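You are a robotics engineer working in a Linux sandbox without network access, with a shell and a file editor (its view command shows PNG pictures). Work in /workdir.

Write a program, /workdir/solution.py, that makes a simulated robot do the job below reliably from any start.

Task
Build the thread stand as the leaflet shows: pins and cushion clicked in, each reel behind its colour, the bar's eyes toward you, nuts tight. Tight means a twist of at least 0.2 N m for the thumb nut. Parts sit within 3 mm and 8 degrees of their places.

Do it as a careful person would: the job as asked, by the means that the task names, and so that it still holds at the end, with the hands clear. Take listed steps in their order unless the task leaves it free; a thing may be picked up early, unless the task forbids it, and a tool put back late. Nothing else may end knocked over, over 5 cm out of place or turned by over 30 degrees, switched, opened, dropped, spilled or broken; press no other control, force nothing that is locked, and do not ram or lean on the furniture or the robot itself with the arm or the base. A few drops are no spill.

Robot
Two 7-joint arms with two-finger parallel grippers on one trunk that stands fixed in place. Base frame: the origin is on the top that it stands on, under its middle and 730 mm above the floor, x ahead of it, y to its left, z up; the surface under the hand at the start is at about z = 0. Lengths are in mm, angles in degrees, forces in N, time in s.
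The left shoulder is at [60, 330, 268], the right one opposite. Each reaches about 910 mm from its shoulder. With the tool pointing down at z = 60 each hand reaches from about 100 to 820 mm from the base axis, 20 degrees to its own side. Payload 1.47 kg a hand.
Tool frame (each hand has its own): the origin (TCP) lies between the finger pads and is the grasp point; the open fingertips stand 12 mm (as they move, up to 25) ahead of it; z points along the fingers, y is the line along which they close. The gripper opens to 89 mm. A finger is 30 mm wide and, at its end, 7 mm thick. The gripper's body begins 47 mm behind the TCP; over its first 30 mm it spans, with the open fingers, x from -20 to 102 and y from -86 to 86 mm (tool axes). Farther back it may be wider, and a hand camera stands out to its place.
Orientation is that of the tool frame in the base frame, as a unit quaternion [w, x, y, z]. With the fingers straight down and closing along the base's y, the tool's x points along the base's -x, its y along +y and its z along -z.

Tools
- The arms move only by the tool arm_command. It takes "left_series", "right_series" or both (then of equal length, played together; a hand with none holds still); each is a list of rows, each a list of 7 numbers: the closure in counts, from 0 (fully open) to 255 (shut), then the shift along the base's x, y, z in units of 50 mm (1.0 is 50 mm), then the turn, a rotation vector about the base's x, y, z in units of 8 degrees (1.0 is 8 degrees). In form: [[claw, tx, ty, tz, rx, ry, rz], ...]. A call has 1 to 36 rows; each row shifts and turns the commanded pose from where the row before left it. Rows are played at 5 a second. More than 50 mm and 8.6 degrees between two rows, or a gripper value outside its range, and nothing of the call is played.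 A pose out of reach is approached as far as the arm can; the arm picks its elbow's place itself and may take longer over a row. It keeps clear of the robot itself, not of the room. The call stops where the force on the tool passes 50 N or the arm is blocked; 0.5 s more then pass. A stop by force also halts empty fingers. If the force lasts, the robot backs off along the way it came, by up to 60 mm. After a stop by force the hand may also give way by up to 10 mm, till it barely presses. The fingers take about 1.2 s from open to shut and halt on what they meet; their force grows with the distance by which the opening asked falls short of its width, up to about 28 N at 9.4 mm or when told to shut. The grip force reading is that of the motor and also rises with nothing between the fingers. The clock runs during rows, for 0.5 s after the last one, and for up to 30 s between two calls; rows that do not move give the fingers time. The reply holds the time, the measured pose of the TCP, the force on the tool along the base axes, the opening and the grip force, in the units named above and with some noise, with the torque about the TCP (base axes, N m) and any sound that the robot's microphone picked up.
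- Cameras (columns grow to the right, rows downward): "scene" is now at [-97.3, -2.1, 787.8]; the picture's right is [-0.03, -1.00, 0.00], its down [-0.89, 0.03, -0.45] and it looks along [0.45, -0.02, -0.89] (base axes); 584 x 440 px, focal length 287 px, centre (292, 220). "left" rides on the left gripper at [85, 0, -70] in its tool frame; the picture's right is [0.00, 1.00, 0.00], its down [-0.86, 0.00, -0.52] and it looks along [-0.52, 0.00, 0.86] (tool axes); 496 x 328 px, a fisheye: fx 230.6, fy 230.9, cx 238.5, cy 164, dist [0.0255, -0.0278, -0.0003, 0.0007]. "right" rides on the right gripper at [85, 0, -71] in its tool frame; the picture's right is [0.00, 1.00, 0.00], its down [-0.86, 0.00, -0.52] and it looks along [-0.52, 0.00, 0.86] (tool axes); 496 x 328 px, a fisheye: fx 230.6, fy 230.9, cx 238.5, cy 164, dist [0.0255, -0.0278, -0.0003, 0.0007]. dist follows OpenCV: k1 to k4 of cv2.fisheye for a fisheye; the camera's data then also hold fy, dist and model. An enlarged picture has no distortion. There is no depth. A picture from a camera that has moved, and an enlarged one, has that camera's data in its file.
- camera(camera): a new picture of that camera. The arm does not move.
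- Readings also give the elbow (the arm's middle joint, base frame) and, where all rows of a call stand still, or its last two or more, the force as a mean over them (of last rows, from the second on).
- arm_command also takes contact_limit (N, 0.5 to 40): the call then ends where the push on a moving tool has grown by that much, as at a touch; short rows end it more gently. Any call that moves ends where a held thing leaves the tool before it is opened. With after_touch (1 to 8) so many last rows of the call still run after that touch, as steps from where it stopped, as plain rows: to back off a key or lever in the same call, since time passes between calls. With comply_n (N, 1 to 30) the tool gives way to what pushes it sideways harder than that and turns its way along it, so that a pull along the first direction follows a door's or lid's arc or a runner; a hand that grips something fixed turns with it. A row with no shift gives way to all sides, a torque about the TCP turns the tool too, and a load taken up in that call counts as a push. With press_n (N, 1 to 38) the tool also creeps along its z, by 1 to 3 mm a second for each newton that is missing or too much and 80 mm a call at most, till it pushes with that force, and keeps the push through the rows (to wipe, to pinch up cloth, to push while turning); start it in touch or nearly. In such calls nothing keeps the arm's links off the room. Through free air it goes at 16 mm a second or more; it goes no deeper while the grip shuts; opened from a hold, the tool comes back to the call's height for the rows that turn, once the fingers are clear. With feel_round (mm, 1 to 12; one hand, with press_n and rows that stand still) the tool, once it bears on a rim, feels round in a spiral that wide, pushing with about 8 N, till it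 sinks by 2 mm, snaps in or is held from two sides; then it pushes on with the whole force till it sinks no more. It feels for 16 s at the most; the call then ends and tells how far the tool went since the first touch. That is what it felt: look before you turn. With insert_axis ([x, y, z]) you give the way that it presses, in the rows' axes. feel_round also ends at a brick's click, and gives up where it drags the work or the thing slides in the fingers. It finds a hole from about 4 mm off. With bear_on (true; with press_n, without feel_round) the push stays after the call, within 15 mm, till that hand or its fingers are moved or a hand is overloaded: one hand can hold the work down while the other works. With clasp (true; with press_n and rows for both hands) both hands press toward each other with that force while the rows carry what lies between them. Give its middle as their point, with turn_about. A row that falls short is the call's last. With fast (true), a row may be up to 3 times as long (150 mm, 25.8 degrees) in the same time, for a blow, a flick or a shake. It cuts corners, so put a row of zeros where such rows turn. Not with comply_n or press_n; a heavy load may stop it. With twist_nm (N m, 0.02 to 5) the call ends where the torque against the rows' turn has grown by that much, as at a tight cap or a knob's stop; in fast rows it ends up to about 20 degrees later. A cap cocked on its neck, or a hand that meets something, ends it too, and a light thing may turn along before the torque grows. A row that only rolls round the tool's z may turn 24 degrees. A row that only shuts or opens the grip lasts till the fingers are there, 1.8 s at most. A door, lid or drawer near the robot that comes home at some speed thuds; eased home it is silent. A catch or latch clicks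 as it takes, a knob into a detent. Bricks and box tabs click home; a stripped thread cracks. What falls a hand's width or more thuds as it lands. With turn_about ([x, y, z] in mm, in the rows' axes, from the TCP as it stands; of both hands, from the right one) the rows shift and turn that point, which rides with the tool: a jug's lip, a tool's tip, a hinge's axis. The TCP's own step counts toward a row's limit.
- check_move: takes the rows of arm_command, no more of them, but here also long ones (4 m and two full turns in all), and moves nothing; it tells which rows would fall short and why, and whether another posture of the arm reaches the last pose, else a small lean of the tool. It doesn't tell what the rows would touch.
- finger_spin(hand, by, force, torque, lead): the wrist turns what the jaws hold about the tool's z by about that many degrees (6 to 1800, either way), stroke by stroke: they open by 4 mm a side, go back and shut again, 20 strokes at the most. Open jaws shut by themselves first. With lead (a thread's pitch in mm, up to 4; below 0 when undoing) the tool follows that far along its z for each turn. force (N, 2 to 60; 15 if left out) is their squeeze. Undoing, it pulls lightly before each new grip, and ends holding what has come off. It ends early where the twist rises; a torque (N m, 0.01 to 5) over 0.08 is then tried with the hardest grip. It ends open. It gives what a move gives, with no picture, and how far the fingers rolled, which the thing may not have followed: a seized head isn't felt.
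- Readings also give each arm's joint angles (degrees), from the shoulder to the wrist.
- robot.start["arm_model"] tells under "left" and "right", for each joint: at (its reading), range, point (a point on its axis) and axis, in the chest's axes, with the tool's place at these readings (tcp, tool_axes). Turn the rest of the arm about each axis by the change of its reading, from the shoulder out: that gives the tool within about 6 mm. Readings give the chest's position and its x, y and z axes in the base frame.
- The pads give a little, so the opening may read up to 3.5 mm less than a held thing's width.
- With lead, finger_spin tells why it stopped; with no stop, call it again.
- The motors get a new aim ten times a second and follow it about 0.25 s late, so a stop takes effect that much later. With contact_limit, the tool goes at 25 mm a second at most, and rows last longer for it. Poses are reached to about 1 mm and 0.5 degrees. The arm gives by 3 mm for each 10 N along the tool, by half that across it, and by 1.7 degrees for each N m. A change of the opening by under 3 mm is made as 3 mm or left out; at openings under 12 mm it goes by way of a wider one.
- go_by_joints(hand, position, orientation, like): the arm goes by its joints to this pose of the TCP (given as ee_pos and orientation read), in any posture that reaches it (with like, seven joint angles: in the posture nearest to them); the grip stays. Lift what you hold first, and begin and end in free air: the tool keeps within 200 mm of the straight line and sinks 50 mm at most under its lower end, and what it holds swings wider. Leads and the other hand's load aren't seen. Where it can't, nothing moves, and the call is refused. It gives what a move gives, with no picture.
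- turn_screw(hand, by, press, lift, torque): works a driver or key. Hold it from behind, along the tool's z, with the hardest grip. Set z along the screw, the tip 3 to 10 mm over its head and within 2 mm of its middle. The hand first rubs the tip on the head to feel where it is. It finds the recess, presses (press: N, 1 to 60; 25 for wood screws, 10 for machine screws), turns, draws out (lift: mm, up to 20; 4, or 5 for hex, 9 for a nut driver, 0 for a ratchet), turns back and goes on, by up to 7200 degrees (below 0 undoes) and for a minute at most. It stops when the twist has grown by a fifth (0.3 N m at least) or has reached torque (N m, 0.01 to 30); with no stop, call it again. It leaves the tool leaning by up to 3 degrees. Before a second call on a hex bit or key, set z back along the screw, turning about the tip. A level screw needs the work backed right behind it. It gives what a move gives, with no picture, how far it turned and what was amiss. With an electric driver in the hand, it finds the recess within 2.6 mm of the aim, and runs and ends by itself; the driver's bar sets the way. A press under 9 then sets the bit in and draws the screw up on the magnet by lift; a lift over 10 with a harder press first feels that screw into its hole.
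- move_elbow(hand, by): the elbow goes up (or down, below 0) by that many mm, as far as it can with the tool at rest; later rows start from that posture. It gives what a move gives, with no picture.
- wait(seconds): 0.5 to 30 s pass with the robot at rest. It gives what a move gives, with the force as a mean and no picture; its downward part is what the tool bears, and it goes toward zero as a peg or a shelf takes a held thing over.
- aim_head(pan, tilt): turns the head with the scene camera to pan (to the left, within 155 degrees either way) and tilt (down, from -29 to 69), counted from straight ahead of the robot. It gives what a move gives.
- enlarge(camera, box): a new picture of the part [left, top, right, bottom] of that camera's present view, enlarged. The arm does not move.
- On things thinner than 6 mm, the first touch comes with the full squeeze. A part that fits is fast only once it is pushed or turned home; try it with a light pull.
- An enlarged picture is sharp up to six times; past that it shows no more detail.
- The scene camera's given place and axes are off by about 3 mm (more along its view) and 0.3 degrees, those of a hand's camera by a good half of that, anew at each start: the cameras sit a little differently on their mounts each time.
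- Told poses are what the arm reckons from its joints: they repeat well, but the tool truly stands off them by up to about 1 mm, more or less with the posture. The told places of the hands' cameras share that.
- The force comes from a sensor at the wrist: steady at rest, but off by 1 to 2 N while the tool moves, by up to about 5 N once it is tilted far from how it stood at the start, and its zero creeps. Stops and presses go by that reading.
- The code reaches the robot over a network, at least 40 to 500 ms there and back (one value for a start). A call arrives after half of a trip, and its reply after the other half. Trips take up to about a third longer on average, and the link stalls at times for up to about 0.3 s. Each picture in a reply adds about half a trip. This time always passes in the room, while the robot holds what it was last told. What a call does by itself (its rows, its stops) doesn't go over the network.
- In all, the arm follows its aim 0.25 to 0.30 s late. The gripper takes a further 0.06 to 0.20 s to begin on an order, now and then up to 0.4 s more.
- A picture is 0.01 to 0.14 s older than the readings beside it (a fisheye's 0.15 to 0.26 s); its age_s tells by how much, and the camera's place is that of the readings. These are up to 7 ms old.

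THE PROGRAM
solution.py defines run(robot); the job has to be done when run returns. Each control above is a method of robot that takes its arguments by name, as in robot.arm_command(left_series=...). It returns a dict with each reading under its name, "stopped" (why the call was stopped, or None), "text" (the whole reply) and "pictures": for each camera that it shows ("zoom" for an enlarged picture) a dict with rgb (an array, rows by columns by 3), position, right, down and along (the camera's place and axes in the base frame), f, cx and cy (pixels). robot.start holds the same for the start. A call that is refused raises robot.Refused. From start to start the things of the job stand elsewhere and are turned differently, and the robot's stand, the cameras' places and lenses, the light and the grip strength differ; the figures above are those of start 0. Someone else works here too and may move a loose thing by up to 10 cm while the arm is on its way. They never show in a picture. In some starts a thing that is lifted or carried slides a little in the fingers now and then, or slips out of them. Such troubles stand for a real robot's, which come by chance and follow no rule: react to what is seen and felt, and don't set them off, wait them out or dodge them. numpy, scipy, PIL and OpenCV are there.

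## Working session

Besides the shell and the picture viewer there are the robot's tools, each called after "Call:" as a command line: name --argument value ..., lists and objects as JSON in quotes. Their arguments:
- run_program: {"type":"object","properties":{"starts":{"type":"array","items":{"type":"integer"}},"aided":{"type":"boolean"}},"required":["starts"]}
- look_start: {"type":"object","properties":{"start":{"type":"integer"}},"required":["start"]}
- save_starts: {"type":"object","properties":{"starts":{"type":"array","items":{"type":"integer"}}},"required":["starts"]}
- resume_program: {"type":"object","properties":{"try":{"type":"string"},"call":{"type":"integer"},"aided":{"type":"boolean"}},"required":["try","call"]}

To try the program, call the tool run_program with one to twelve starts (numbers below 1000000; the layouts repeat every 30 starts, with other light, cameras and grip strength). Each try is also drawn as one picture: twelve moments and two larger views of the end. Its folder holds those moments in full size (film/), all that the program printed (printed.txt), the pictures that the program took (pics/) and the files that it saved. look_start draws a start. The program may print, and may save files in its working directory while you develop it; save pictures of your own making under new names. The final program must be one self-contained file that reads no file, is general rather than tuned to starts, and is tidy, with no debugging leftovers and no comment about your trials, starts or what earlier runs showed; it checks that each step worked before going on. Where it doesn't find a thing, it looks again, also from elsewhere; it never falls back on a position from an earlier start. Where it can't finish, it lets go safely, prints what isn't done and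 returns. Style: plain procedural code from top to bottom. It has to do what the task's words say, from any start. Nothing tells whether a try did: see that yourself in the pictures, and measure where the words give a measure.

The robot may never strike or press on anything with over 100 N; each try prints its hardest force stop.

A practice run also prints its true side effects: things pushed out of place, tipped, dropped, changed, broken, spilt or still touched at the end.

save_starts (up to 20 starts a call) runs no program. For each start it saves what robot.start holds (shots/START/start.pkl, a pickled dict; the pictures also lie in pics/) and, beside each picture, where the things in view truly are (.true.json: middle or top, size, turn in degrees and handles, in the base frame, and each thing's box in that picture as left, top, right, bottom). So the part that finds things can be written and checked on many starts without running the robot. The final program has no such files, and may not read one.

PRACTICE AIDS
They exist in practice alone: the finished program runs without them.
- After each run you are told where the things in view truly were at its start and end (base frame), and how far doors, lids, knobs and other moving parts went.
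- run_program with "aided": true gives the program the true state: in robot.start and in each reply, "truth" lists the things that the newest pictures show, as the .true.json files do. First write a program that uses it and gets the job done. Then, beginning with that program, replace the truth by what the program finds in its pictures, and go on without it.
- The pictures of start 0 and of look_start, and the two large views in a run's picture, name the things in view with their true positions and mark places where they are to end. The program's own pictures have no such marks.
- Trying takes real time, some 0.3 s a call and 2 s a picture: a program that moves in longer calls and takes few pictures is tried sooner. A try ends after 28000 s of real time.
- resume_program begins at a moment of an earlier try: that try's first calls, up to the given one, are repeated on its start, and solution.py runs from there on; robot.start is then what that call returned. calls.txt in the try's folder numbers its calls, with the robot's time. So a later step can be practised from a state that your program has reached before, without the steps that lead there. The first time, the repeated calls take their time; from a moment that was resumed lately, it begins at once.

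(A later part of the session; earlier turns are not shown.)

```bash
cd /workdir && cat src/d_see.py src/e_base.py
```

```text
# ---------------------------------------------------------------- seeing

def note_cameras():
    """Keep each camera's lens and where it sits: the scene camera in the room, the others on their tools."""
    state['cameras'] = {}
    for name, raw in state['reading']['pictures'].items():
        place, rot = tool_pose(name) if name in SIDE else (np.zeros(3), LEVEL)
        state['cameras'][name] = {
            'eye': (raw['position'] - place) @ rot, 'axes': rot.T @ np.array([raw['right'], raw['down'], raw['along']]).T,
            'f': raw['f'], 'centre': np.array([raw['cx'], raw['cy']]), 'size': np.array(raw['rgb'].shape[1::-1]),
            'error': np.zeros(6)}


def corrected(pic, error):
    """The picture with its camera shifted and turned in its own axes."""
    return dict(pic, eye=pic['eye'] + pic['axes'] @ error[:3], axes=pic['axes'] @ spin(error[3:]))


def look(name, points, margin):
    """An enlarged picture that holds these points and the margin round them, as far as the camera sees them."""
    camera = state['cameras'][name]
    place, rot = tool_pose(name) if name in SIDE else (np.zeros(3), LEVEL)
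    seen = ((np.atleast_2d(points) - place) @ rot - camera['eye']) @ camera['axes']
    seen = (seen[:, None] + margin * np.array([[1, 0, 0], [-1, 0, 0], [0, 1, 0], [0, -1, 0]])).reshape(-1, 3)
    off = np.hypot(seen[:, 0], seen[:, 1]) + 1e-9
    scale = np.arctan2(off, seen[:, 2]) / off if name in SIDE else 1 / seen[:, 2]
    pixels = camera['centre'] + camera['f'] * seen[:, :2] * scale[:, None]
    low, high = np.clip(pixels.min(0), 0, camera['size'] - 30), np.clip(pixels.max(0), 30, camera['size'])
    raw = call('enlarge', camera=name, box=[int(v) for v in (*low, *high)])['pictures']['zoom']
    return corrected({'rgb': raw['rgb'].astype(np.float32), 'eye': place + rot @ camera['eye'], 'axes': rot @ camera['axes'],
                      'f': raw['f'], 'centre': np.array([raw['cx'], raw['cy']], float), 'fields': {},
                      'fingers': (place, rot, finger_gap(name)) if name in SIDE else None}, camera['error'])


def project(pic, points):
    seen = (points - pic['eye']) @ pic['axes']
    return pic['centre'] + pic['f'] * seen[..., :2] / np.maximum(seen[..., 2:], 1.0)


def in_view(pic, pixels):
    return ((pixels > 3) & (pixels < np.array(pic['rgb'].shape[1::-1]) - 3)).all(-1)


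def open_outline(pic, kind, place, rot):
    """A thing's outline without what the fingers of the camera's own hand hide or touch."""
    points, tangents = outline(kind, place, rot, pic['eye'])
    seen = np.ones(len(points), bool)
    if pic['fingers']:
        tcp, axes, gap = pic['fingers']
        eye, ends = (pic['eye'] - tcp) @ axes, (points - tcp) @ axes
        for x in (15, 5, -5, -15):
            share = np.minimum((eye[0] - x) / np.maximum(eye[0] - ends[:, 0], 1e-3), 1)
            across, y, z = (eye + share[:, None] * (ends - eye)).T
            out = np.abs(y) - gap / 2
            seen &= ((across > 15.5) | (z > TIP) | (out < np.interp(z, [-30, -19, -18], [10, 3, -0.5]))
                     | (out > np.interp(z, [-40, -16, 6, 7], [45, 13, 13, 7])))
    return (points[seen], tangents[seen]) if seen.sum() > 5 else (points, tangents)


def sample(image, pixels):
    """The image's values at these pixels, zero outside it."""
    grid = (pixels.astype(np.float32) - 0.5).reshape(-1, pixels.shape[-2], 2)
    return cv2.remap(image, grid, None, cv2.INTER_LINEAR).reshape(pixels.shape[:-1] + image.shape[2:])


def gradients(pic, blur):
    """The colour structure tensor: xx, yy and xy."""
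    smooth = cv2.GaussianBlur(np.log(pic['rgb'] + 15), (0, 0), blur)
    gx, gy = cv2.Sobel(smooth, -1, 1, 0), cv2.Sobel(smooth, -1, 0, 1)
    return (gx * gx).sum(2), (gy * gy).sum(2), (gx * gy).sum(2)


def edge_response(pic, blur, pixels, normals):
    """How clearly the picture shows edges with these normals at these pixels: 1 at best, below 0 across them."""
    if blur not in pic['fields']:
        xx, yy, xy = gradients(pic, blur)
        noise = 3 * np.percentile(xx + yy, 35) + (0.06 / blur) ** 2
        around = 0.35 * (xx + yy) + 0.65 * cv2.GaussianBlur(xx + yy, (0, 0), 2.0 * blur) + noise
        pic['fields'][blur] = (np.dstack([xx - yy, 2 * xy]) / (1.6 * around[..., None])).astype(np.float32)
    field, (nx, ny) = sample(pic['fields'][blur], pixels), normals.T
    return field[..., 0] * (nx * nx - ny * ny) + field[..., 1] * 2 * nx * ny


def edge_pixels(pic, points, tangents):
    """The pixels of edge points, and the normals of the edges there."""
    pixels = project(pic, points)
    along = project(pic, points + 0.1 * tangents) - pixels
    return pixels, along[:, ::-1] * [1, -1] / (np.linalg.norm(along, axis=1, keepdims=True) + 1e-9)


def edge_matches(pic, kind, place, rot, reach):
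    """The thing's edge points in its own frame; for each, the best edge within reach, its normal and a weight."""
    points, tangents = open_outline(pic, kind, place, rot)
    pixels, normals = edge_pixels(pic, points, tangents)
    steps = np.arange(-reach, reach + 0.1, 0.25)[:, None]
    response = np.maximum(edge_response(pic, 1.0, pixels + steps[..., None] * normals, normals), 1e-3)
    best = (response * (1 - 0.5 * (steps / reach) ** 2)).argmax(0)
    mass = (np.abs(steps - steps[best, 0]) <= 1.25) * response ** 2
    weight = 2 * np.clip(response[best, np.arange(len(best))] - 0.15, 0, 0.5) * in_view(pic, pixels)
    return (points - place) @ rot, pixels + ((mass * steps).sum(0) / mass.sum(0))[:, None] * normals, normals, weight


def edge_misfit(pic, place, rot, matches):
    points, pixels, normals, weight = matches
    return weight * ((project(pic, place + points @ rot.T) - pixels) * normals).sum(1)


def all_round(found, normals):
    """The mean of the responses along an outline, lowered where its edges of one direction show less than the rest."""
    weights = (normals @ np.array([[1, 0.707, 0, -0.707], [0, 0.707, 1, 0.707]])) ** 6 + 0.02
    return 0.4 * found.mean(-1) + 0.6 * (found @ weights / weights.sum(0)).min(-1)


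def likeness(pic, kind, place, rot):
    """The share of a thing's outline that the picture shows; much of it may be hidden only if it is large or held."""
    pixels, normals = edge_pixels(pic, *open_outline(pic, kind, place, rot))
    shown = in_view(pic, pixels)
    if not shown.any():
        return 0.0
    found = np.clip(edge_response(pic, 1.0, pixels, normals) / 0.8, -0.3, 1)[shown]
    partly = pic.get('holding') or 'wire' in SHAPES[kind]
    needed = min(150, (0.33 if partly else 0.8) * len(outline(kind, place, rot, pic['eye'])[0]))
    return float((found.mean() if partly else all_round(found, normals[shown])) * min(1, len(found) / needed))


def fit(pic, kind, place, rot, slack, frame=LEVEL, reaches=(4, 3, 2, 2)):
    """Pull a thing's pose onto the edges; slack is how far it may be off along and about the axes of frame."""
    def moved(change):
        return place + frame @ (change * slack)[:3], spin(frame @ (change * slack)[3:]) @ rot

    def misfit(change):
        off = edge_misfit(pic, *moved(change), matches)
        return np.concatenate([off / (1 + (off / (0.15 * reach)) ** 2) ** 0.25, change])

    change = np.zeros(6)
    for reach in reaches:
        matches = edge_matches(pic, kind, *moved(change), reach)
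        change = least_squares(misfit, change, max_nfev=10).x
    place, rot = moved(change)
    return {'kind': kind, 'place': place, 'rot': rot, 'score': likeness(pic, kind, place, rot)}


def best_of(fits):
    return max(fits, key=lambda thing: thing['score'], default={'score': 0})


def scan(pic, kind, rot, places, step):
    """The rough likeness of a thing at each of some places that lie close together, a step apart."""
    middle = places.mean(0)
    points, tangents = open_outline(pic, kind, middle, rot)
    thinned = slice(None, None, max(1, len(points) // (200 if 'wire' in SHAPES[kind] else 70)))
    points, tangents = points[thinned], tangents[thinned]
    blur = max(1.0, round(0.5 * step * pic['f'] / np.linalg.norm(middle - pic['eye'])))
    normals = edge_pixels(pic, points, tangents)[1]
    found = np.clip(edge_response(pic, blur, project(pic, places[:, None] + (points - middle)), normals), -0.3, 0.8)
    return found.mean(1) if pic.get('holding') or 'wire' in SHAPES[kind] else all_round(found, normals)


def search(pic, kind, poses, low, high, step, count):
    """The likeliest poses of a thing, one for each spot, in a patch of the table; poses are (height, rotation)."""
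    grid = np.stack(np.meshgrid(np.arange(low[0], high[0], step), np.arange(low[1], high[1], step), [0.0]), -1)[:, :, 0]
    busy = (edge_density(pic, grid + poses[0][0] * UP) > 0.1) | (kind == 'base')
    scores, which = np.zeros(busy.shape, np.float32), np.zeros(busy.shape, int)
    tiles = np.where(busy, ((grid - [*low, 0]) // 90) @ [1, 100, 0], -1)
    for tile in np.unique(tiles[busy]):
        cells = tiles == tile
        found = np.array([scan(pic, kind, rot, grid[cells] + height * UP, step) for height, rot in poses])
        scores[cells], which[cells] = found.max(0), found.argmax(0)
    peaks = np.argwhere((scores >= cv2.dilate(scores, np.ones((7, 7)))) & (scores > 0.1))
    peaks = sorted(map(tuple, peaks), key=lambda cell: -scores[cell])[:count]
    return [(grid[cell] + poses[which[cell]][0] * UP, poses[which[cell]][1]) for cell in peaks]


def search_by_marks(pic, kind, mark, row, apart):
    """The likeliest level poses of a thing that has a row of round marks, from pairs of them so many apart."""
    spots = [place for place, _ in search(pic, mark, [(row[0][2], LEVEL)], *TABLE, 1.5, 30)]
    poses = []
    for a in spots:
        for b in spots:
            if abs(np.linalg.norm(b - a) - (row[apart][0] - row[0][0])) < 6:
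                rot = spin(heading(b - a) * UP)
                poses += [((a + b - rot @ pair) / 2, rot) for pair in row[:-apart] + row[apart:]]
    return sorted(poses, key=lambda pose: -scan(pic, kind, pose[1], pose[0][None], 3)[0])[:6]


def edge_density(pic, points):
    """Near 0 where the picture is plain round these points, and near 1 where an edge passes within 12 mm."""
    xx, yy, _ = gradients(pic, 1.0)
    width = int(24 * pic['f'] / np.linalg.norm(points.reshape(-1, 3).mean(0) - pic['eye'])) | 1
    edges = (xx + yy > 12 * np.percentile(xx + yy, 35)).astype(np.float32)
    return sample(cv2.dilate(edges, np.ones((width, width))), project(pic, points))


def tint(pic, points):
    """The colour at these points whatever the brightness: red against green, and yellow against blue."""
    red, green, blue = np.log(np.median(sample(pic['rgb'], project(pic, points)), axis=0) + 15)
    return np.array([red - green, (red + green) / 2 - blue])


def bareness(pic, place):
    """Near 1 where a small thing is ringed by one even colour, and lower amid clutter."""
    circle = ring(21 * pic['f'] / np.linalg.norm(place - pic['eye']), (*project(pic, place), 0), 3)[:, :2]
    colours = np.log(sample(cv2.GaussianBlur(pic['rgb'], (0, 0), 1.5), circle) + 15)
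    change = colours - np.median(colours, axis=0)
    return float(np.mean(np.exp(-(change.mean(1) / 0.25) ** 2 - (change.std(1) / 0.046) ** 2)))


def skin_tint(pic, thing):
    shape = SHAPES[thing['kind']]
    points = ring(shape['skin'][0], (0, 0, shape['skin'][1]))[:, :3]
    if 'profile' in shape:
        seen = unhidden(shape, points, (pic['eye'] - thing['place']) @ thing['rot'])
        points = points[seen] if seen.any() else points
    return tint(pic, thing['place'] + points @ thing['rot'].T)


# ---------------------------------------------------------------- the base

def table_pictures():
    """The table in three enlargements of the scene camera, with the hands aside."""
    park(*SIDE)
    return [look('scene', [(x, y + dy, 0) for x in (110, 580) for dy in (-220, 220)], 0) for y in (340, 0, -340)]


def find_base(pics):
    """Find the base anywhere on the table by its row of dots. True if it was found."""
    best = best_of(fit(pic, 'base', place, rot, [3, 3, 0.3, 0, 0, 3])
                   for pic in pics for place, rot in search_by_marks(pic, 'base', 'dot', DOTS, 2))
    if best['score'] > 0.35:
        state['base'] = best['place'], best['rot']
    return best['score'] > 0.35


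def base_in(pic, slack):
    """The best fit of the base in a picture, about where it was last seen."""
    place, rot = state['base']
    guesses = [(place, rot)] + search(pic, 'base', [(0, rot)], place[:2] - 18, place[:2] + 18, 1.5, 2)
    return best_of(fit(pic, 'base', *guess, slack, reaches=(8, 5, 3, 2)) for guess in guesses)


def free_room(pics):
    """A grid on the table, and how far each of its points is from the edges that things other than the base make."""
    grid = np.stack(np.meshgrid(np.arange(0.0, 600, 2), np.arange(-500.0, 500, 2), [0.0]), -1)[:, :, 0]
    taken = np.zeros(grid.shape[:2], bool)
    for pic in pics:
        xx, yy, _ = gradients(pic, 1.0)
        edges = (xx + yy > 0.5).astype(np.uint8)
        hull = cv2.convexHull(project(pic, on_base(np.vstack([CORNERS, CORNERS * [1, 1, 0]]))).astype(np.int32))
        cv2.fillConvexPoly(edges, hull, 0)
        cv2.polylines(edges, [hull], True, 0, 30)
        for foot in on_base(POST_FEET):
            cv2.line(edges, *project(pic, foot + [[0, 0, 0], [0, 0, 115]]).astype(int).tolist(), 0, 30)
        taken |= sample(edges, project(pic, grid)) > 0
    taken[grid[..., 0] < 160] = False
    return grid, 2 * cv2.distanceTransform((~taken).astype(np.uint8), cv2.DIST_L2, 5)


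def turning_spot(pics):
    """A spot near the robot where the base has room to turn, and far enough from both shoulders for the arms."""
    grid, room = free_room(pics)
    cramped = np.maximum(FOLDED + 125 - np.hypot(grid[..., 0] - 60, 330 - np.abs(grid[..., 1])), 0)
    merit = np.minimum(room, 170) - 0.1 * np.linalg.norm(grid - [240, 0, 0], axis=2) - 0.7 * cramped
    merit[(grid[..., 0] < 240) | (np.linalg.norm(grid - state['base'][0], axis=2) > 160)] = -1000
    return grid[np.unravel_index(merit.argmax(), merit.shape)]


def slide_base(spot, angle):
    """Take the base by its posts with both hands, slide it to the spot and turn it there.

    The fingers close across the base, and the farther hand leans back to keep its forearm off the wall cabinet.
    """
    place, rot = state['base']
    posts = dict(zip(SIDE, sorted((POST_FEET + 76 * UP) @ rot.T, key=lambda post: -(spin(angle / 2 * UP) @ post)[1])))
    near, far = sorted(SIDE, key=lambda hand: (spin(angle / 2 * UP) @ posts[hand])[0])
    yaw = heading(posts[near] - posts[far])
    set_gap(45, *SIDE)
    if (all(travel(hand, place + posts[hand] + 75 * UP, yaw, 15.0 * (hand == far)) for hand in (near, far))
            and play({hand: rows_to(hand, place + posts[hand]) for hand in SIDE}, contact_limit=6)):
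        set_gap(0, *SIDE)
        if all(9 < finger_gap(hand) < 16 for hand in SIDE):
            count = int(np.linalg.norm(spot - place) / 8) + 1
            series = {hand: rows_to(hand, spot + posts[hand], count=count) for hand in SIDE}
            for share in np.linspace(0, angle, int(abs(angle) / 4) + 2)[1:]:
                for hand in SIDE:
                    series[hand] += rows_to(hand, spot + spin(share * UP) @ posts[hand], yaw + share, count=1)
            play(series)
        set_gap(45, *SIDE)
    play({hand: rows_to(hand, [*aims[hand]['place'][:2], TRAVEL]) for hand in SIDE})
    park(far, near)


def face_base():
    """Turn the base on the table till its dots face the robot, a quarter turn at a time. True if they do."""
    for _ in range(7):
        pics = table_pictures()
        if not find_base(pics):
            continue
        angle = wrap(-heading(state['base'][1][:, 1]))
        if abs(angle) < 10:
            return True
        slide_base(turning_spot(pics), angle if abs(angle) < 100 else angle - np.sign(angle) * 90)
    return False


def learn_mount(name, pics, leeway, base_leeway):
    """Fit how a camera sits on its mount, together with the base's pose, to its pictures. True if they agree."""
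    place, rot = state['base']
    views = [(pic, base_in(pic, [5, 5, 3, 0.5, 0.5, 1])) for pic in pics]
    views = [(pic, edge_matches(pic, 'base', found['place'], found['rot'], 2)) for pic, found in views if found['score'] > 0.45]

    def base_pose(values):
        return np.array([*(place[:2] + values[6:8]), 0]), spin(values[8] * UP) @ rot

    def misfit(values):
        return np.concatenate([edge_misfit(corrected(pic, values[:6]), *base_pose(values), matches)
                               for pic, matches in views] + [values / [*leeway, *base_leeway]])

    values = least_squares(misfit, least_squares(misfit, np.zeros(9)).x, loss='soft_l1').x
    if len(views) < 0.7 * len(pics) or np.abs(misfit(values)).mean() > 1 or np.abs(values[:6] / leeway).max() > 5:
        return False
    state['cameras'][name]['error'] = state['cameras'][name]['error'] + values[:6]
    state['base'] = base_pose(values)
    return True


def centre_on_fingers(hand):
    """Shift a hand's camera sideways so that the shut fingers show where they are."""
    set_gap(0, hand)
    place, rot = tool_pose(hand)
    pic = dict(look(hand, place + 5 * rot[:, 2], 35), fingers=None)
    found = best_of(fit(pic, 'fingers', place + y * rot[:, 1], rot, [0, 2, 0, 0, 0, 0], rot, (6, 3, 2)) for y in range(-2, 3))
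    if found['score'] > 0.4:
        state['cameras'][hand]['error'][0] -= (found['place'] - place) @ rot[:, 1]


def calibrate(name):
    """Calibrate a camera on the base: a hand's with the hand turned several ways, the scene camera after those."""
    if name == 'scene':
        return learn_mount(name, [look(name, on_base(CORNERS), 60)], [3, 3, 6, 0.3, 0.3, 0.3], [0.1, 0.1, 0.05])
    pics = []
    for x, y, z, yaw in ((0, 10, 200, 10), (0, -25, 85, 0), (-20, -45, 185, 90), (0, -90, 185, 180), (20, -45, 185, 250)):
        if travel(name, on_base((-SIDE[name] * x, y, z)), SIDE[name] * yaw + heading(state['base'][1][:, 1]), 0, 185):
            pics.append(look(name, on_base(np.vstack([DOTS[1:5], HOLES[1:5]])), 25))
    park(name)
    if len(pics) < 4 or not learn_mount(name, pics, [2, 2, 2, 0.2, 0.2, 0.2], [30, 30, 5]):
        return False
    centre_on_fingers(name)
    return True


def prepare_base():
    """Step 1: the base stands with its dots toward the robot, and the cameras agree on where it is."""
    waiting = ['left', 'right', 'scene']
    for _ in range(4):
        if not face_base():
            return False
        while waiting and calibrate(waiting[0]):
            waiting.pop(0)
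        if not waiting:
            pic = look('scene', on_base(DOTS), 15)
            for seat, dot in zip([seat for seat in seats if seat['kind'] == 'reel'], DOTS):
                seat['tint'] = tint(pic, on_base(ring(3, dot)[:, :3]))
            return True
    return False
```

```bash
cd /workdir && cat src/f_find.py src/h_run.py
```

```text
# ---------------------------------------------------------------- finding the parts

def upright(thing):
    return thing['rot'][2, 2] > 0.85


def resting_poses(kind):
    """The heights and rotations in which a loose part may rest: standing, or lying in any direction."""
    standing, lying = {'pin': (44, 10), 'reel': (29, 20), 'thimble': (13, 10), 'cushion': (29, 22), 'nut': (14, 16)}[kind]
    return [(standing, LEVEL)], [(lying, spin(yaw * UP) @ spin([0, 90, 0])) for yaw in range(0, 360, 15)]


def fit_resting(pic, kind, place, rot, lift, reaches=(8, 5, 3, 2)):
    """Fit a part that rests on something; lift is how much its height is in doubt."""
    level = rot[2, 2] > 0.85
    thing = fit(pic, kind, place, rot, [3, 3, lift, 0, 0, 5 if kind == 'bar' or not level else 0], reaches=reaches)
    sight = pic['eye'] - thing['place']
    return dict(thing, tint=skin_tint(pic, thing), sight=sight / np.linalg.norm(sight))


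def fit_near(pic, thing, reach, lift):
    """The best fit of a part within reach of where it was last seen; the bar and a lying part also end for end."""
    kind, place = thing['kind'], thing['place']
    turns = (-2, 0, 2) if kind == 'bar' else (0,) if upright(thing) else (-14, -7, 0, 7, 14)
    poses = [(place[2], spin(turn * UP) @ thing['rot']) for turn in turns]
    guesses = search(pic, kind, poses, place[:2] - reach, place[:2] + reach, 1, 3) + [(place, thing['rot'])]
    if len(turns) > 1:
        guesses += [(place, spin(180 * UP) @ rot) for place, rot in guesses]
    return best_of(fit_resting(pic, kind, *guess, lift) for guess in guesses)


def fit_any_way(pic, thing):
    """The best fit of a part in a close picture; if that is poor, it may lie though it seemed to stand, or the reverse."""
    kind, place = thing['kind'], thing['place']
    found = fit_near(pic, thing, 20, 3)
    if found['score'] > 0.6 or kind == 'bar':
        return found
    guesses = search(pic, kind, resting_poses(kind)[int(upright(thing))], place[:2] - 25, place[:2] + 25, 1.5, 3)
    others = [fit_resting(pic, kind, *guess, 3) for guess in guesses]
    return best_of([found] + [other for other in others if other['score'] > 0.6])


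def plausible(thing):
    """Whether a find has its kind's colour, and is neither a fixture of the base nor a part that is in its place."""
    red, yellow = thing['tint']
    coloured = {'pin': yellow < 0.55, 'thimble': yellow < 0.55, 'cushion': red > 0.45 > yellow - 0.2, 'nut': yellow > 0.65,
                'reel': abs(thing['sight'] @ thing['rot'][:, 2]) < 0.965, 'bar': True}[thing['kind']]
    taken = on_base([PEG_FOOT + 7 * UP, *(POST_FEET + 55 * UP)] + [seat['at'] for seat in seats if seat['done']])
    return coloured and np.linalg.norm(np.cross(taken - thing['place'], thing['sight']), axis=1).min() > 11


def merit_of(pic, find):
    """A find's likeness, less something far from where parts were seen and where a close look found nothing.

    The thimble mirrors the table and shows only faintly, so it also counts if it lies by itself.
    """
    astray = min((np.linalg.norm((find['place'] - spot)[:2]) for spot in state['spots']), default=0)
    missed = sum(np.linalg.norm((find['place'] - spot)[:2]) < 20 for spot in state['missed'])
    merit = find['score'] - 0.2 * missed - 0.04 * (not upright(find))
    if find['kind'] == 'thimble' or not upright(find):
        merit += 0.35 * (bareness(pic, find['place']) - 0.6) - min(0.002 * max(astray - 115, 0), 0.25)
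    return merit


def find_parts(pics, kind, pose_sets, least):
    """Add the likeliest parts of a kind to the loose things, as many as are missing."""
    wanted = sum(seat['kind'] == kind and not seat['done'] for seat in seats) - sum(thing['kind'] == kind for thing in things)
    finds = []
    for pic in pics if wanted else []:
        if kind == 'bar':
            guesses = search_by_marks(pic, 'bar', 'hole', np.array([(-115, 0, 26), (115, 0, 26)]), 1)
            guesses = [(place + 20 * UP, rot) for place, rot in guesses]
        else:
            guesses = [guess for poses in pose_sets for guess in search(pic, kind, poses, *TABLE, 2, wanted + 4)]
        fits = [fit_resting(pic, kind, *guess, 0, (4, 3, 2)) for guess in guesses]
        finds += [dict(find, merit=merit_of(pic, find)) for find in fits if plausible(find)]
    for find in sorted(finds, key=lambda find: -find['merit']):
        if wanted and find['merit'] > least and all(np.linalg.norm((find['place'] - thing['place'])[:2]) > 18 for thing in things):
            things.append(find)
            wanted -= 1
            if find['score'] > 0.6 and kind != 'thimble':
                state['spots'].append(find['place'])


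def survey(seat):
    """Look over the table from the head and both hands for the loose parts; for this seat's, also lying or half hidden."""
    pics = table_pictures()
    if not find_base(pics):
        return False
    state['room'] = free_room(pics)
    sides = [look(hand, [(x, SIDE[hand] * y, 20) for x in (170, 490) for y in (200, 440)], 0) for hand in SIDE]
    tiles = [look('scene', [(x + dx, y + dy, 20) for dx in (-130, 130) for dy in (-130, 130)], 0)
             for x in (270, 460) for y in (390, 195, 0, -195, -390)]
    things.clear()
    find_parts(pics + sides, 'bar', [], 0.4)
    for kind in ('reel', 'cushion', 'nut', 'pin', 'thimble'):
        find_parts(tiles + sides, kind, resting_poses(kind)[:1], 0.6 if kind == 'thimble' else 0.5)
    if part_for(seat) is None and seat['kind'] != 'bar':
        find_parts(tiles + sides, seat['kind'], resting_poses(seat['kind']), 0.36)
    return True


def part_for(seat):
    """The loose part that belongs in a seat: a reel by its colour, else the nearest that stands and was seen clearly."""
    loose = [thing for thing in things if thing['kind'] == seat['kind']]
    if seat['kind'] != 'reel':
        return max(loose, key=lambda thing: (upright(thing), thing['merit'] > 0.56, -thing['place'][0]), default=None)
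    free = [other for other in seats if other['kind'] == 'reel' and not other['done']]
    unlike = np.array([[np.linalg.norm(other['tint'] - thing['tint']) for other in free] for thing in loose])
    pairs = zip(*linear_sum_assignment(unlike.reshape(len(loose), len(free)) ** 2))
    return next((loose[k] for k, n in pairs if free[n] is seat), None)


# ---------------------------------------------------------------- the job

def fill(seat):
    """Fetch the part for a seat and put it there; after any trouble, look over the table again. True if it sits."""
    state.update(balked=[], missed=[])
    for attempt in range(8):
        if (attempt or part_for(seat) is None) and not survey(seat):
            continue
        thing = part_for(seat)
        if thing is None:
            continue
        hand = 'left' if thing['place'][1] > 0 else 'right'
        park(*(other for other in SIDE if other != hand), out=90)
        if not pick(hand, thing):
            continue
        if not upright(thing):
            stand_up(hand, thing['kind'])
        elif place_part(hand, seat):
            return True
        state['spots'].append(tool_pose(hand)[0])
    return False


def run(robot):
    state.update(robot=robot, reading=robot.start, clicked=False, spots=[])
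    things.clear()
    seats[:] = [{'kind': kind, 'at': at, 'done': False} for kind, part in PARTS.items() for at in part['seats']]
    for hand in SIDE:
        aims[hand] = {'claw': 0.0}
        take_aim(hand)
    note_cameras()
    if unfold_arms() and prepare_base():
        for seat in seats:
            seat['done'] = fill(seat)
            if not seat['done']:
                break
    park(*SIDE)
    missing = [seat['kind'] for seat in seats if not seat['done']]
    print('Not done: ' + ', '.join(missing) if missing else 'The thread stand is built.')
```

```bash
cd /workdir && cat src/g_hand.py
```

```text
# ---------------------------------------------------------------- room for the hand

def obstacles(without=None):
    """Points on the robot's own columns, on the base, on the parts that sit on it and on the loose parts."""
    place, rot = state['base']
    return np.vstack([ring(radius, (x, y, z), 12)[:, :3] for x, y, radius in COLUMNS for z in range(20, 400, 40)]
                     + [surface('base', place, rot)]
                     + [surface(seat['kind'], on_base(seat['at']), rot) for seat in seats if seat['done']]
                     + [surface(thing['kind'], thing['place'], thing['rot']) for thing in things if thing is not without])


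def clearance(points, place, rot, gap):
    """How far these points stay from the fingers, their brackets, the gripper's body, the camera and the wrist."""
    x, y, z = ((points - place) @ rot).T
    boxes = [(-15, 15, gap / 2 + 7, TIP), (-15, 15, gap / 2 + 17, TIP - 22),
             (-20, 20, max(50, gap / 2 + 42), TIP - 59), (-20, 102, 50, -47), (-55, 102, 60, -90)]
    return min(np.max([back - x, x - front, np.abs(y) - side, z - end], axis=0).min() for back, front, side, end in boxes)


def roomiest(hand, poses, gap, points):
    """Of these poses (place, yaw, lean), the one that leaves most room on the way down and suits the arm best."""
    def merit(pose):
        place, yaw, lean = pose
        rot = tool_rot(yaw, lean)
        roll = wrist_strain(hand, place, yaw)
        cramped = max(0, FOLDED - 8 - np.linalg.norm(from_shoulder(hand, place - WRIST * rot[:, 2])))
        balked = sum(max(0, 1 - abs(wrap(2 * (yaw - other))) / 90) + (abs(wrap(yaw - other)) < 40) for other in state['balked'])
        room = min(clearance(points, place + up * UP, rot, gap) for up in (0, 25, 50))
        return min(room, 9) - 0.01 * roll - 0.5 * max(roll - 135, 0) - 0.2 * abs(lean) - cramped - 5 * balked

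    return max(poses, key=merit)


# ---------------------------------------------------------------- taking a part

def holds(hand, kind):
    return abs(finger_gap(hand) - PARTS[kind]['width'] + 1) < 3.2


def grip_pose(hand, thing, yaw):
    """The pose that takes an upright part with this yaw; near the shoulder it leans, so that the arm can fold to it."""
    way = from_shoulder(hand, thing['place'])
    outward = np.cos(np.radians(yaw + 180 - heading(way)))
    lean = float(np.clip(-max(0, FOLDED - np.linalg.norm(way)) / 4.6 / outward, -23, 8))
    tips = thing['place'] + (PARTS[thing['kind']]['grip'] - TIP) * UP
    return tips - tool_rot(yaw, lean) @ [-0.3 * lean, 0, TIP], yaw, lean


def lying_grip(hand, thing):
    """The pose that takes a lying part with its top toward the camera, or the other way if the wrist can't turn so far."""
    part = PARTS[thing['kind']]
    yaw, lean = heading(-thing['rot'][:, 2]), 4 - 0.9 * part['width']
    if wrist_strain(hand, thing['place'], yaw) > 130:
        yaw, lean = yaw + 180, 0.0
    back = max(0, 18 - part['half'])
    depth = (part['width'] / 2 + 2 + (15 + back) * np.sin(np.radians(lean))) / np.cos(np.radians(lean))
    return thing['place'] - tool_rot(yaw, lean) @ [-back, 0, TIP - depth], yaw, lean


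def best_grip(hand, thing):
    """The roomiest grip; for the bar, the one that leaves the wrist within its range at both ends of the way."""
    if not upright(thing):
        return lying_grip(hand, thing)
    if thing['kind'] != 'bar':
        poses = [grip_pose(hand, thing, yaw) for yaw in range(0, 360, 6)]
        return roomiest(hand, poses, PARTS[thing['kind']]['opening'], obstacles(thing))
    ends = (thing['place'], heading(thing['rot'][:, 0])), (state['base'][0], heading(state['base'][1][:, 0]))
    flip = min((0, 180), key=lambda flip: max(wrist_strain(hand, place, yaw + flip) for place, yaw in ends))
    return grip_pose(hand, thing, ends[0][1] + flip)


def look_closely(hand, thing):
    """Hover over a part and find it in the hand's camera. The pose that takes it, or None if it is not there."""
    kind, part = thing['kind'], PARTS[thing['kind']]
    for _ in range(3):
        place, yaw, lean = best_grip(hand, thing)
        if not travel(hand, place + (part['half'] + TIP - part['grip'] + (65 if kind == 'bar' else 22)) * UP, yaw, lean):
            state['balked'].append(yaw)
            return None
        span = 115 * thing['rot'][:, 0] if kind == 'bar' else 0.6 * part['half'] * thing['rot'][:, 2]
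        found = fit_any_way(look(hand, [thing['place'] - span, thing['place'] + span], 36), thing)
        if found['score'] < 0.4:
            state['missed'].append(thing['place'])
            return None
        moved = np.linalg.norm((found['place'] - thing['place'])[:2])
        thing.update(place=found['place'], rot=found['rot'])
        pose = grip_pose(hand, thing, yaw) if upright(thing) and kind != 'bar' else best_grip(hand, thing)
        if moved < 8 and abs(wrap(pose[1] - yaw)) < 20:
            return pose
    return None


def pick(hand, thing):
    """Take a part and lift it. True if the hand holds it."""
    kind, part = thing['kind'], PARTS[thing['kind']]
    set_gap(part['opening'], hand)
    pose = look_closely(hand, thing)
    if pose is None:
        return False
    place, yaw, lean = pose
    move(hand, place + (part['half'] + TIP - part['grip'] + 10) * UP, yaw, lean)
    settle(hand)
    if not move(hand, place, contact_limit=4):
        if tool_pose(hand)[0][2] > place[2] + 6.5:
            state['balked'].append(yaw)
            return False
        move(hand, aims[hand]['place'] + UP)
    set_gap(0, hand)
    place, rot = tool_pose(hand)
    state['held'] = (thing['place'] - place) @ rot * [1, 0, 1], rot.T @ thing['rot']
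    state['taken'] = place, yaw, lean
    if holds(hand, kind) and move(hand, aims[hand]['place'] + 14 * UP, contact_limit=8) and holds(hand, kind):
        things[:] = [other for other in things if other is not thing]
        return True
    if finger_gap(hand) < 2:
        state['missed'].append(thing['place'])
    state['balked'].append(yaw)
    set_gap(part['opening'], hand)
    return False


def put_back(hand, kind):
    """Set a held part down where it was taken; if the arm does not get there, lower it where it is."""
    place, yaw, lean = state['taken']
    if not any(travel(hand, place + 40 * UP, yaw, lean) for _ in range(2)):
        place = np.array([*aims[hand]['place'][:2], TIP])
    move(hand, place - 2 * UP, contact_limit=3)
    set_gap(PARTS[kind]['opening'], hand)


def clear_spot(hand):
    """A clear spot on the table near the base, with a clear way from the shoulder for a hand that lies low."""
    grid, room = state['room']
    points = obstacles()[::3, :2]

    def merit(spot):
        way = from_shoulder(hand, spot)
        path = spot[:2] - np.outer([0, 50, 100, 150, 200], way / np.linalg.norm(way))
        rows, columns = np.clip((path - grid[0, 0, :2])[:, ::-1] // 2, 0, np.array(room.shape) - 1).astype(int).T
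        free = min(room[rows, columns].min() + 15, np.linalg.norm(points - path[:, None], axis=2).min() - 15, 70)
        return free - 0.03 * np.linalg.norm(spot - state['base'][0])

    return max((spot for spot in grid[::8, 60::8].reshape(-1, 3) if 470 < np.linalg.norm(from_shoulder(hand, spot)) < 640),
               key=merit)


def stand_up(hand, kind):
    """Stand a part that was taken lying on a clear spot; if it is held the wrong way for that, lay it there turned."""
    offset, turn = state['held']
    spot = clear_spot(hand)
    yaw = heading(from_shoulder(hand, spot)) + 180
    yaw, lean = (yaw, 63.0) if turn[0, 2] > 0 else (yaw + 100 * SIDE[hand], 0.0)
    rot = tool_rot(yaw, lean)
    place = spot - rot @ offset - surface(kind, np.zeros(3), rot @ turn)[:, 2].min() * UP
    if not (travel(hand, place + 150 * UP, yaw, aims[hand]['lean']) and move(hand, place + 25 * UP, yaw, lean)):
        return put_back(hand, kind)
    move(hand, place - 4 * UP, contact_limit=2)
    set_gap(PARTS[kind]['opening'] + 8, hand)
    move(hand, aims[hand]['place'] + 40 * UP, step=15)
    move(hand, place + 170 * UP, yaw, 0.0)


# ---------------------------------------------------------------- placing a part

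def held_in(pic, kind, offset, turn):
    """The likeliest pose of a held part in its hand's picture, if it may have slid down and tilted between the pads."""
    place, rot, _ = pic['fingers']
    guesses = []
    for tilt in (0, -5, 5, -11, 11, -18, 18):
        tilted = rot @ spin([0, tilt, 0]) @ turn
        for z in np.arange(max(offset[2] - 24, PARTS[kind]['grip'] - 12), TIP + PARTS[kind]['half'] - 6, 4):
            places = place + np.array([(x, 0, z + dz) for x in np.arange(-10, 10, 0.5) for dz in np.arange(0, 4, 0.5)]) @ rot.T
            scores = scan(pic, kind, tilted, places, 0.5)
            guesses.append((scores.max() - 0.003 * abs(tilt), places[scores.argmax()], tilted))
    fits = [fit(pic, kind, *guess[1:], [2, 0.2, 2, 0, 2, 0], rot, (10, 6, 4, 3, 2))
            for guess in sorted(guesses, key=lambda guess: -guess[0])[:6]]
    return max(fits, key=lambda found: found['score'] - 0.012 * abs((found['place'] - place) @ rot[:, 0] - offset[0])
               - 0.003 * np.linalg.norm(turn_between(rot @ turn, found['rot'])))


def measure_held(hand, kind):
    """Find how the part sits between the fingers. It is taken to have slid or tilted only where the picture shows it."""
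    place, rot = tool_pose(hand)
    offset, turn = state['held']
    half = PARTS[kind]['half']
    ends = [(-115, 0, 0), (90, 0, 0)] if kind == 'bar' else [(0, 0, -half), (0, 0, 0.7 * half)]
    pic = dict(look(hand, place + (offset + np.array(ends) @ turn.T) @ rot.T, 28), holding=True)
    stayed = fit(pic, kind, place + rot @ offset, rot @ turn, [1, 0.2, 1, 0, 0.2, 0.3 * (kind == 'bar')], rot, (16, 10, 6, 4, 3, 2))
    moved = held_in(pic, kind, offset, turn)
    best = moved if moved['score'] > max(0.42, stayed['score'] + 0.07) else stayed
    if best['score'] > 0.36:
        state['held'] = (best['place'] - place) @ rot, rot.T @ best['rot']
    return best['score'] > 0.36


def measure_base(hand, seat):
    """Find the base in the hand's camera, about where it was; the bar hides much of it. True if it shows there."""
    hidden = seat['kind'] == 'bar'
    found = base_in(look(hand, on_base(np.vstack([CORNERS * [0.8, 1, 1], seat['at']])), 10), [3, 3, 0 if hidden else 1, 0, 0, 1])
    if found['score'] < (0.35 if hidden else 0.5) or abs(found['place'][2]) > 2.5:
        return False
    state['base'] = found['place'], found['rot']
    return True


def seated_pose(kind, middle, yaw):
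    """The pose with about this yaw that puts the held part upright with its middle there."""
    offset, turn = state['held']
    lean = float(np.clip(np.degrees(np.arctan2(turn[0, 2], -turn[2, 2])), -28, 28))
    if kind == 'bar':
        yaw += wrap(heading(state['base'][1][:, 0]) - heading(tool_rot(yaw, lean) @ turn[:, 0]))
    half = PARTS[kind]['half']
    return middle - half * UP - tool_rot(yaw, lean) @ (offset - half * turn[:, 2]), yaw, lean


def bring(hand, seat):
    """Carry the held part over its seat. True if it is there."""
    kind, part = seat['kind'], PARTS[seat['kind']]
    poses = [seated_pose(kind, on_base(seat['at']), yaw) for yaw in range(0, 360, 6)]
    place, yaw, lean = roomiest(hand, poses, part['opening'], obstacles())
    if not travel(hand, place + (part['entry'] + 28) * UP, yaw, lean):
        state['balked'].append(yaw)
        return False
    return holds(hand, kind)


def feel_in(hand, force):
    """Feel round for the hole and press."""
    call('arm_command', **{hand + '_series': still(hand, 3)}, press_n=force, feel_round=4, insert_axis=[0, 0, -1])
    take_aim(hand)


def off_seat(hand, seat):
    """The way from the seat to the held part's middle."""
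    place, rot = tool_pose(hand)
    return place + rot @ state['held'][0] - on_base(seat['at'])


def insert(hand, seat):
    """Line the part up, lower it into its seat, slowly where it enters, and press it. True if it went in."""
    kind, entry = seat['kind'], PARTS[seat['kind']]['entry']
    measure_held(hand, kind)
    place, yaw, lean = seated_pose(kind, on_base(seat['at']), aims[hand]['yaw'])
    state['clicked'] = False
    if move(hand, place + (entry + 4) * UP, yaw, lean, contact_limit=4):
        settle(hand)
        play({hand: rows_to(hand, place + (entry - 5) * UP, step=1.2) + rows_to(hand, place - 3 * UP)}, contact_limit=3)
    short = off_seat(hand, seat)[2]
    if short > entry + 3.5:
        offset, turn = state['held']
        state['held'] = offset + [0, 0, min(short - entry, TIP + PARTS[kind]['half'] - 3 - offset[2])], turn
        return False
    if kind in ('pin', 'cushion'):
        feel_in(hand, 28)
        if state['clicked'] or not measure_held(hand, kind):
            return state['clicked']
        off, tilt = off_seat(hand, seat), tool_pose(hand)[1] @ state['held'][1]
        return off[2] < 6 and np.linalg.norm(off[:2]) < 3 and tilt[2, 2] > np.cos(np.radians(6))
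    if short > (entry - 2.2 if kind == 'nut' else 2.5):
        feel_in(hand, 10)
    return off_seat(hand, seat)[2] < entry - 2.2


def press_home(hand, seat):
    """Press a part that stands in its seat home with the shut fingers. True if it clicked or is as low as it belongs."""
    part = PARTS[seat['kind']]
    top = on_base(seat['at']) + (part['half'] + TIP) * UP
    move(hand, top + (part['entry'] + 6) * UP, lean=0.0)
    set_gap(0, hand)
    move(hand, top - 9 * UP, step=1.3, contact_limit=26)
    home = state['clicked'] or tool_pose(hand)[0][2] < top[2] + 1
    move(hand, top + (part['entry'] + 9) * UP)
    set_gap(part['opening'], hand)
    return home


def screw_down(hand):
    """Turn the nut till it is tight. True if the twist has risen to what was asked."""
    for _ in range(7):
        stopped = call('finger_spin', hand=hand, by=1800, force=20, torque=0.3, lead=1.0)['stopped']
        if stopped:
            break
    aims[hand]['claw'] = closure(finger_gap(hand))
    take_aim(hand)
    return 'torque asked' in str(stopped)


def sits(camera, seat):
    """Whether a camera shows the part in its seat."""
    kind, place = seat['kind'], on_base(seat['at'])
    half = PARTS[kind]['half']
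    ends = on_base(POST_FEET + 95 * UP) if kind == 'bar' else [place - half * UP, place + half * UP]
    thing = fit(look(camera, ends, 24), kind, place, state['base'][1], [1, 1, 2, 0, 0, 0.5 * (kind == 'bar')],
                reaches=(8, 5, 3, 2))
    return thing['score'] > 0.4 and np.linalg.norm(thing['place'] - place) < 3


def finish_seat(hand, seat):
    """Make a part that has entered its seat fast, let go and look at it. True if it sits."""
    kind, part = seat['kind'], PARTS[seat['kind']]
    fast = kind != 'nut' or screw_down(hand)
    set_gap(part['opening'], hand)
    rise(hand, seat['at'][2] + part['half'] + TIP + 20)
    if kind in ('pin', 'cushion') and not state['clicked'] or kind == 'bar' and not sits(hand, seat):
        fast = press_home(hand, seat)
    return fast and (sits(hand, seat) or find_base(table_pictures()) and sits('scene', seat))


def place_part(hand, seat):
    """Put the held part in its seat; where the hand does not see the base, the head looks for it. True if it sits."""
    state['balked'], base_known = [], False
    for _ in range(8):
        if bring(hand, seat):
            if not (measure_base(hand, seat) or base_known):
                base_known = find_base(table_pictures())
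            elif insert(hand, seat):
                return finish_seat(hand, seat)
        if not holds(hand, seat['kind']):
            return False
    put_back(hand, seat['kind'])
    return False
```

```bash
cd /workdir && ls runs | tail -20 && cat dev/v.sh dev/s.sh dev/wrap.py dev/trace.py dev/mk.sh dev/dv.py
```

```text
020_start24
020_start28
020_start7
021_start16
022_start12
022_start17
022_start19
022_start24
022_start3
022_start42
022_start54
022_start7
023_start12
023_start14
023_start16
023_start17
023_start19
023_start24
023_start28
023_start7
#!/bin/bash
# v.sh RUN FROMCALL TOCALL [width] : compact log by call numbers, without routine lines
f=$(ls -d /workdir/runs/$1)/log.txt
a=$(grep -nE "^ *$2 " $f | head -1 | cut -d: -f1); b=$(grep -nE "^ *$3 " $f | head -1 | cut -d: -f1); b=${b:-99999}
sed -n "$a,${b}p" $f | sed -E 's/ J3 [-0-9]+ J7 [-0-9]+ E\[[^]]*\]//g; s/array//g; s/ +/ /g; s/\[ /[/g; s/stopped in row [0-9]+ \((left|right) hand\): //g; s/<place_part//; s/<look_closely//; s/ d\[[^]]*\]//; s/ m0.00//; s/tilt 0.0 yaw 0.0 //; s/it sank and bears again, or is held from two sides/SANK/; s/the (right|left) tool went since the first touch/went/; s/^( ?[0-9]+) [0-9.]+ /\1 /; s/\.\,/,/g; s/\.\]/]/g' | grep -vE "set_gap.*\] $|rise<.*\] $|^ S |enl |go_ travel<.*\] $|settle<.*\] $|find_base|pick True|arm travel.*\] $" | cut -c1-${4:-170}
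#!/bin/bash
# s.sh run : one-line summary of the steps
python - "$@" <<'P'
import sys,re,glob
for pat in sys.argv[1:]:
  for d in sorted(glob.glob('/workdir/runs/'+pat), key=lambda d:int(d.split('start')[1])):
    out=[]; ev=''
    for l in open(d+'/log.txt'):
        if l.startswith('=== fill'):
            w=l.split(); out.append(f"{w[3][:2]}{'' if w[2]=='True' else '!FAIL'}@{w[-1]}{'['+ev+']' if ev else ''}"); ev=''
        elif l.startswith('REFUSED'): ev+='R'
        elif l.startswith('    pick False'): ev+='p'
        elif l.startswith('    insert False'): ev+='i'
        elif l.startswith('    sits False'): ev+='s'
        elif l.startswith('    held False'): ev+='h'
        elif l.startswith('    base_in None'): ev+='b'
        elif l.startswith('    find_base False'): ev+='F'
        elif l.startswith('    mount') and 'False' in l: ev+='M'
        elif l.startswith('Traceback'): ev+='EXC'
        elif l[0] in ' 0123456789' and not l.startswith('    '):
            if 'thud' in l: ev+='T'
            if 'blocked' in l or 'leant' in l: ev+='X'
            if 'out of reach' in l: ev+='O'
            if 'passed' in l or 'force limit' in l: ev+='N'
            if re.search(r'go_ travel<put_back', l): ev+='u'
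            if re.search(r'arm press_home', l) and not ev.endswith('H'): ev+='H'
            if re.search(r'go_ travel<stand_up', l): ev+='U'
            if re.search(r'no longer|has left|leaves|slipped', l): ev+='L'
    print(d.split('/')[-1], ' '.join(out), ev)
P


# ================= practice wrapper (never part of the final program)
import pickle as _pk, time as _tm, traceback as _tb
np.set_printoptions(precision=1, suppress=True, linewidth=220)
_L = open('log.txt', 'w'); _D = {'n': 0, 'pics': 0, 'truth': None}
def _log(*a): print(*a, file=_L, flush=True)
def _truth(name): return [(np.array(t['centre'], float), t['yaw'], t['tilt']) for t in (_D['truth'] or []) if t['name'] == name]
_call0 = call
def call(control, **a):
    import inspect
    who = '<'.join(f.function for f in inspect.stack(0)[1:5] if f.function not in ('play', 'move', 'run', '_run0', 'look', '<module>', '_look0', '<genexpr>', 'swing', 'fill') and not f.function.startswith('_'))
    try: r = _call0(control, **a)
    except Exception as e:
        _log('REFUSED', control, who, e); raise
    _D['n'] += 1
    if r.get('truth') is not None: _D['truth'] = r['truth']['things'] if isinstance(r['truth'], dict) else r['truth']
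    hs = [h for h in SIDE if h + '_series' in a or a.get('hand') == h]
    ex = [l for l in r['text'].split('\n') if not l.startswith(('left_', 'right_', 'time_s', 'chest', 'head', 'left joints allow', 'right joints allow', 'stopped', 'truth', 'picture', 'hardest press', 'stops so far'))]
    s = f"{_D['n']:3d} {state['reading']['time_s']:6.1f} {control[:3]} {who}"
    if control == 'enlarge': s += f" {a['camera']} p{_D['pics']:03d}"; ex = []
    for h in hs:
        p, R = tool_pose(h); J = r[h + '_joint angles']
        s += f" | {h[0]} {p} d{p - aims[h].get('place', p)} y{wrap(heading(R[:, 1]) - 90):.0f} g{r[h + '_finger_gap']} F{np.array(r[h + '_contact_force'])} J3 {J[2]:.0f} J7 {J[6]:.0f} E{np.array(r[h + '_elbow']).round().astype(int)}"
    _log(s, (r.get('stopped') or '').split(';')[0].replace('the force on the tool changed by as much as was asked', 'touch')[:150], [e[:200] for e in ex] or '')
    return r
_look0 = look
def look(name, points, margin):
    pic = _look0(name, points, margin); pic['id'] = _D['pics']
    _pk.dump(dict(pic, rgb=pic['rgb'].astype(np.uint8), fields={}, name=name, truth=_D['truth'], tcp={h: tool_pose(h) for h in SIDE}, gap={h: finger_gap(h) for h in SIDE}, base=state.get('base'), error=state['cameras'][name]['error']), open(f"p{_D['pics']:03d}.pkl", 'wb'))
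    _D['pics'] += 1
    return pic
_run0 = run
def run(robot):
    t0 = _tm.time()
    _D['truth'] = robot.start.get('truth')
    try: _run0(robot)
    except Exception: _tb.print_exc(file=_L); _L.flush(); print('EXC', _tb.format_exc()[-120:])
    _log('real', _tm.time() - t0, 'cpu', _tm.process_time())


# ---- practice tracing
def _t(t): return f"{t['kind']} {t['place']} tilt {np.degrees(np.arccos(np.clip(t['rot'][2,2],-1,1))):.1f} yaw {heading(t['rot'][:,0] if t['rot'][2,2]>.85 else t['rot'][:,2]):.1f} sc {t['score']:.2f} m{t.get('merit',0):.2f} {'' if t.get('tint') is None else np.round(t["tint"].astype(float),2).tolist()}"
_NAME = {'pin': 'reel pin', 'reel': 'cotton reel', 'cushion': 'pin cushion', 'thimble': 'thimble', 'nut': 'thumb nut', 'bar': 'guide bar', 'base': 'thread stand base'}
def _near(kind, p):
    T = _truth(_NAME[kind])
    return min(T, key=lambda t: np.linalg.norm(t[0] - p)) if T else None
def _wrapf(name, after):
    f = globals()[name]
    def _g(*a, **k):
        r = f(*a, **k)
        try: after(r, *a, **k)
        except Exception as e: _log('trace error', name, repr(e))
        return r
    globals()[name] = _g
_wrapf('fit_near', lambda r, pic, t, *a: _log('    near', _t(r), 'was', t['place'], f"{t['score']:.2f}", 'T', _near(t['kind'], r['place'])))
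_wrapf('base_in', lambda r, *a: _log('    base_in', r and _t(r), 'T', _truth(_NAME['base'])))
_wrapf('find_base', lambda r, *a: _log('    find_base', r, state.get('base', [0])[0], 'T', _truth(_NAME['base'])))
_wrapf('centre_on_fingers', lambda r, h: _log('    fingers', h, _t(_D['last']), state['cameras'][h]['error'][0].round(2)))
_wrapf('turning_spot', lambda r, *a: _log('    spot', r))
_wrapf('measure_base', lambda r, *a: r or _log('    base_in None'))
_wrapf('learn_mount', lambda r, n, *a: _log('    mount', n, r, state['cameras'][n]['error'].round(2).tolist(), state['base'][0]))
_wrapf('survey', lambda r, seat: [_log('    S', _t(t)) for t in things])
def _held(r, hand, kind):
    p, R = tool_pose(hand); o, T = state['held']
    _log('    held', r, kind, 'off', o, 'tilt', f"{np.degrees(np.arctan2(T[0, 2], -T[2, 2])):.1f}", f"lean {aims[hand]['lean']:.1f} sc {_D.get('best', 0):.2f}", 'Toff', (_near(kind, p + R @ o) or [p])[0] @ R - p @ R, 'Ttilt', (_near(kind, p + R @ o) or [0, 0, None])[2]); _D['best'] = 0
_wrapf('measure_held', _held)
def _fit(r, *a, **k):
    _D['last'] = r
    if r['kind'] != 'base' and len(a) > 5: _D['best'] = max(_D.get('best', 0), r['score'])
_wrapf('fit', _fit)
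_wrapf('sits', lambda r, hand, seat: _log('    sits', r, _t(_D['last']), 'd', _D['last']['place'] - on_base(seat['at']), 'T', _near(seat['kind'], on_base(seat['at']))))
_wrapf('insert', lambda r, hand, seat: _log('    insert', r, seat['kind'], f"short {off_seat(hand, seat)[2]:.1f} click {state['clicked']}"))
_wrapf('pick', lambda r, hand, t: _log('    pick', r, t['kind']))
def _fill(r, seat):
    _log('=== fill', r, seat['kind'], seat['at'], 'call', _D['n'])
    _pk.dump(({k: v for k, v in state.items() if k not in ('robot', 'reading')}, aims, things, [dict(s, done=s['done'] or (s is seat and r)) for s in seats], _D['n'], _D['pics']), open(f"state{_D['n']:04d}.pkl", 'wb'))
_wrapf('fill', _fill)
#!/bin/bash
# mk.sh [dev file ...] : sources + optional practice files
cd /workdir; cat src/[a-z]_*.py "$@" > solution.py; python -c "import ast;ast.parse(open('solution.py').read())"; python -m pyflakes solution.py 2>/dev/null | head; wc -l solution.py
import sys,pickle,glob,time,numpy as np,cv2
for _f in sorted(glob.glob('/workdir/src/[a-z]_*.py')): exec(compile(open(_f).read(),_f,'exec'))
np.set_printoptions(precision=2,suppress=True,linewidth=170)
def conv(raw,c=None):
    A=np.array([raw['right'],raw['down'],raw['along']],float).T; e=np.array(raw['position'],float)
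    if c is not None: e=e+A@c[:3]; A=A@spin(c[3:6])
    return dict(rgb=raw['rgb'].astype(np.float32),eye=e,axes=A,f=raw['f'],centre=np.array([raw['cx'],raw['cy']],float),fields={},fingers=None,camera='scene',tcp=raw.get('tcp'))
def load(n,c=None):
    p=pickle.load(open('/workdir/runs/'+n+'.pkl','rb'))
    if 'eye' not in p: return conv(p,c)
    p['rgb']=p['rgb'].astype(np.float32); n=p['name']; p.setdefault('camera',n); p.setdefault('fingers',(*p['tcp'][n],p['gap'][n]) if n in SIDE else None); return p
def truth(pic,name): return [(np.array(t['centre'],float),t['yaw'],t['tilt']) for t in (pic['truth'] or []) if t['name']==name]
def draw(pic,items,scale=2,crop=True):
    im=cv2.resize(pic['rgb'][:,:,::-1].astype(np.uint8),None,fx=scale,fy=scale,interpolation=cv2.INTER_CUBIC); U=[]
    for t in items:
        u=project(pic,open_outline(pic,t['kind'],t['place'],t['rot'])[0])*scale; U.append(u)
        for a in u: cv2.circle(im,(int(a[0]),int(a[1])),1 if crop else 0,(255,255,0),-1)
    if crop and U:
        U=np.vstack(U); c=(U.min(0)+U.max(0))/2; w=min((U.max(0)-U.min(0)).max()/2*1.15+8,700)
        im=cv2.getRectSubPix(im,(int(2*w),int(2*w)),(int(c[0]),int(c[1])))
    return im
def mont(ims,name='o',cols=4,cell=450,texts=None):
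    out=[]
    for i,im in enumerate(ims):
        s=cell/max(im.shape[:2]); im=cv2.resize(im,None,fx=s,fy=s,interpolation=cv2.INTER_AREA if s<1 else cv2.INTER_CUBIC)
        if texts: cv2.putText(im,texts[i],(3,13),0,0.45,(0,255,255),1)
        out.append(im)
    rows=[]
    for i in range(0,len(out),cols):
        H=max(m.shape[0] for m in out[i:i+cols]); row=np.zeros((H,cols*cell,3),np.uint8)
        for j,m in enumerate(out[i:i+cols]): row[:m.shape[0],j*cell:j*cell+m.shape[1]]=m
        rows.append(row)
    cv2.imwrite('/workdir/pics/'+name+'.png',np.vstack(rows))
```

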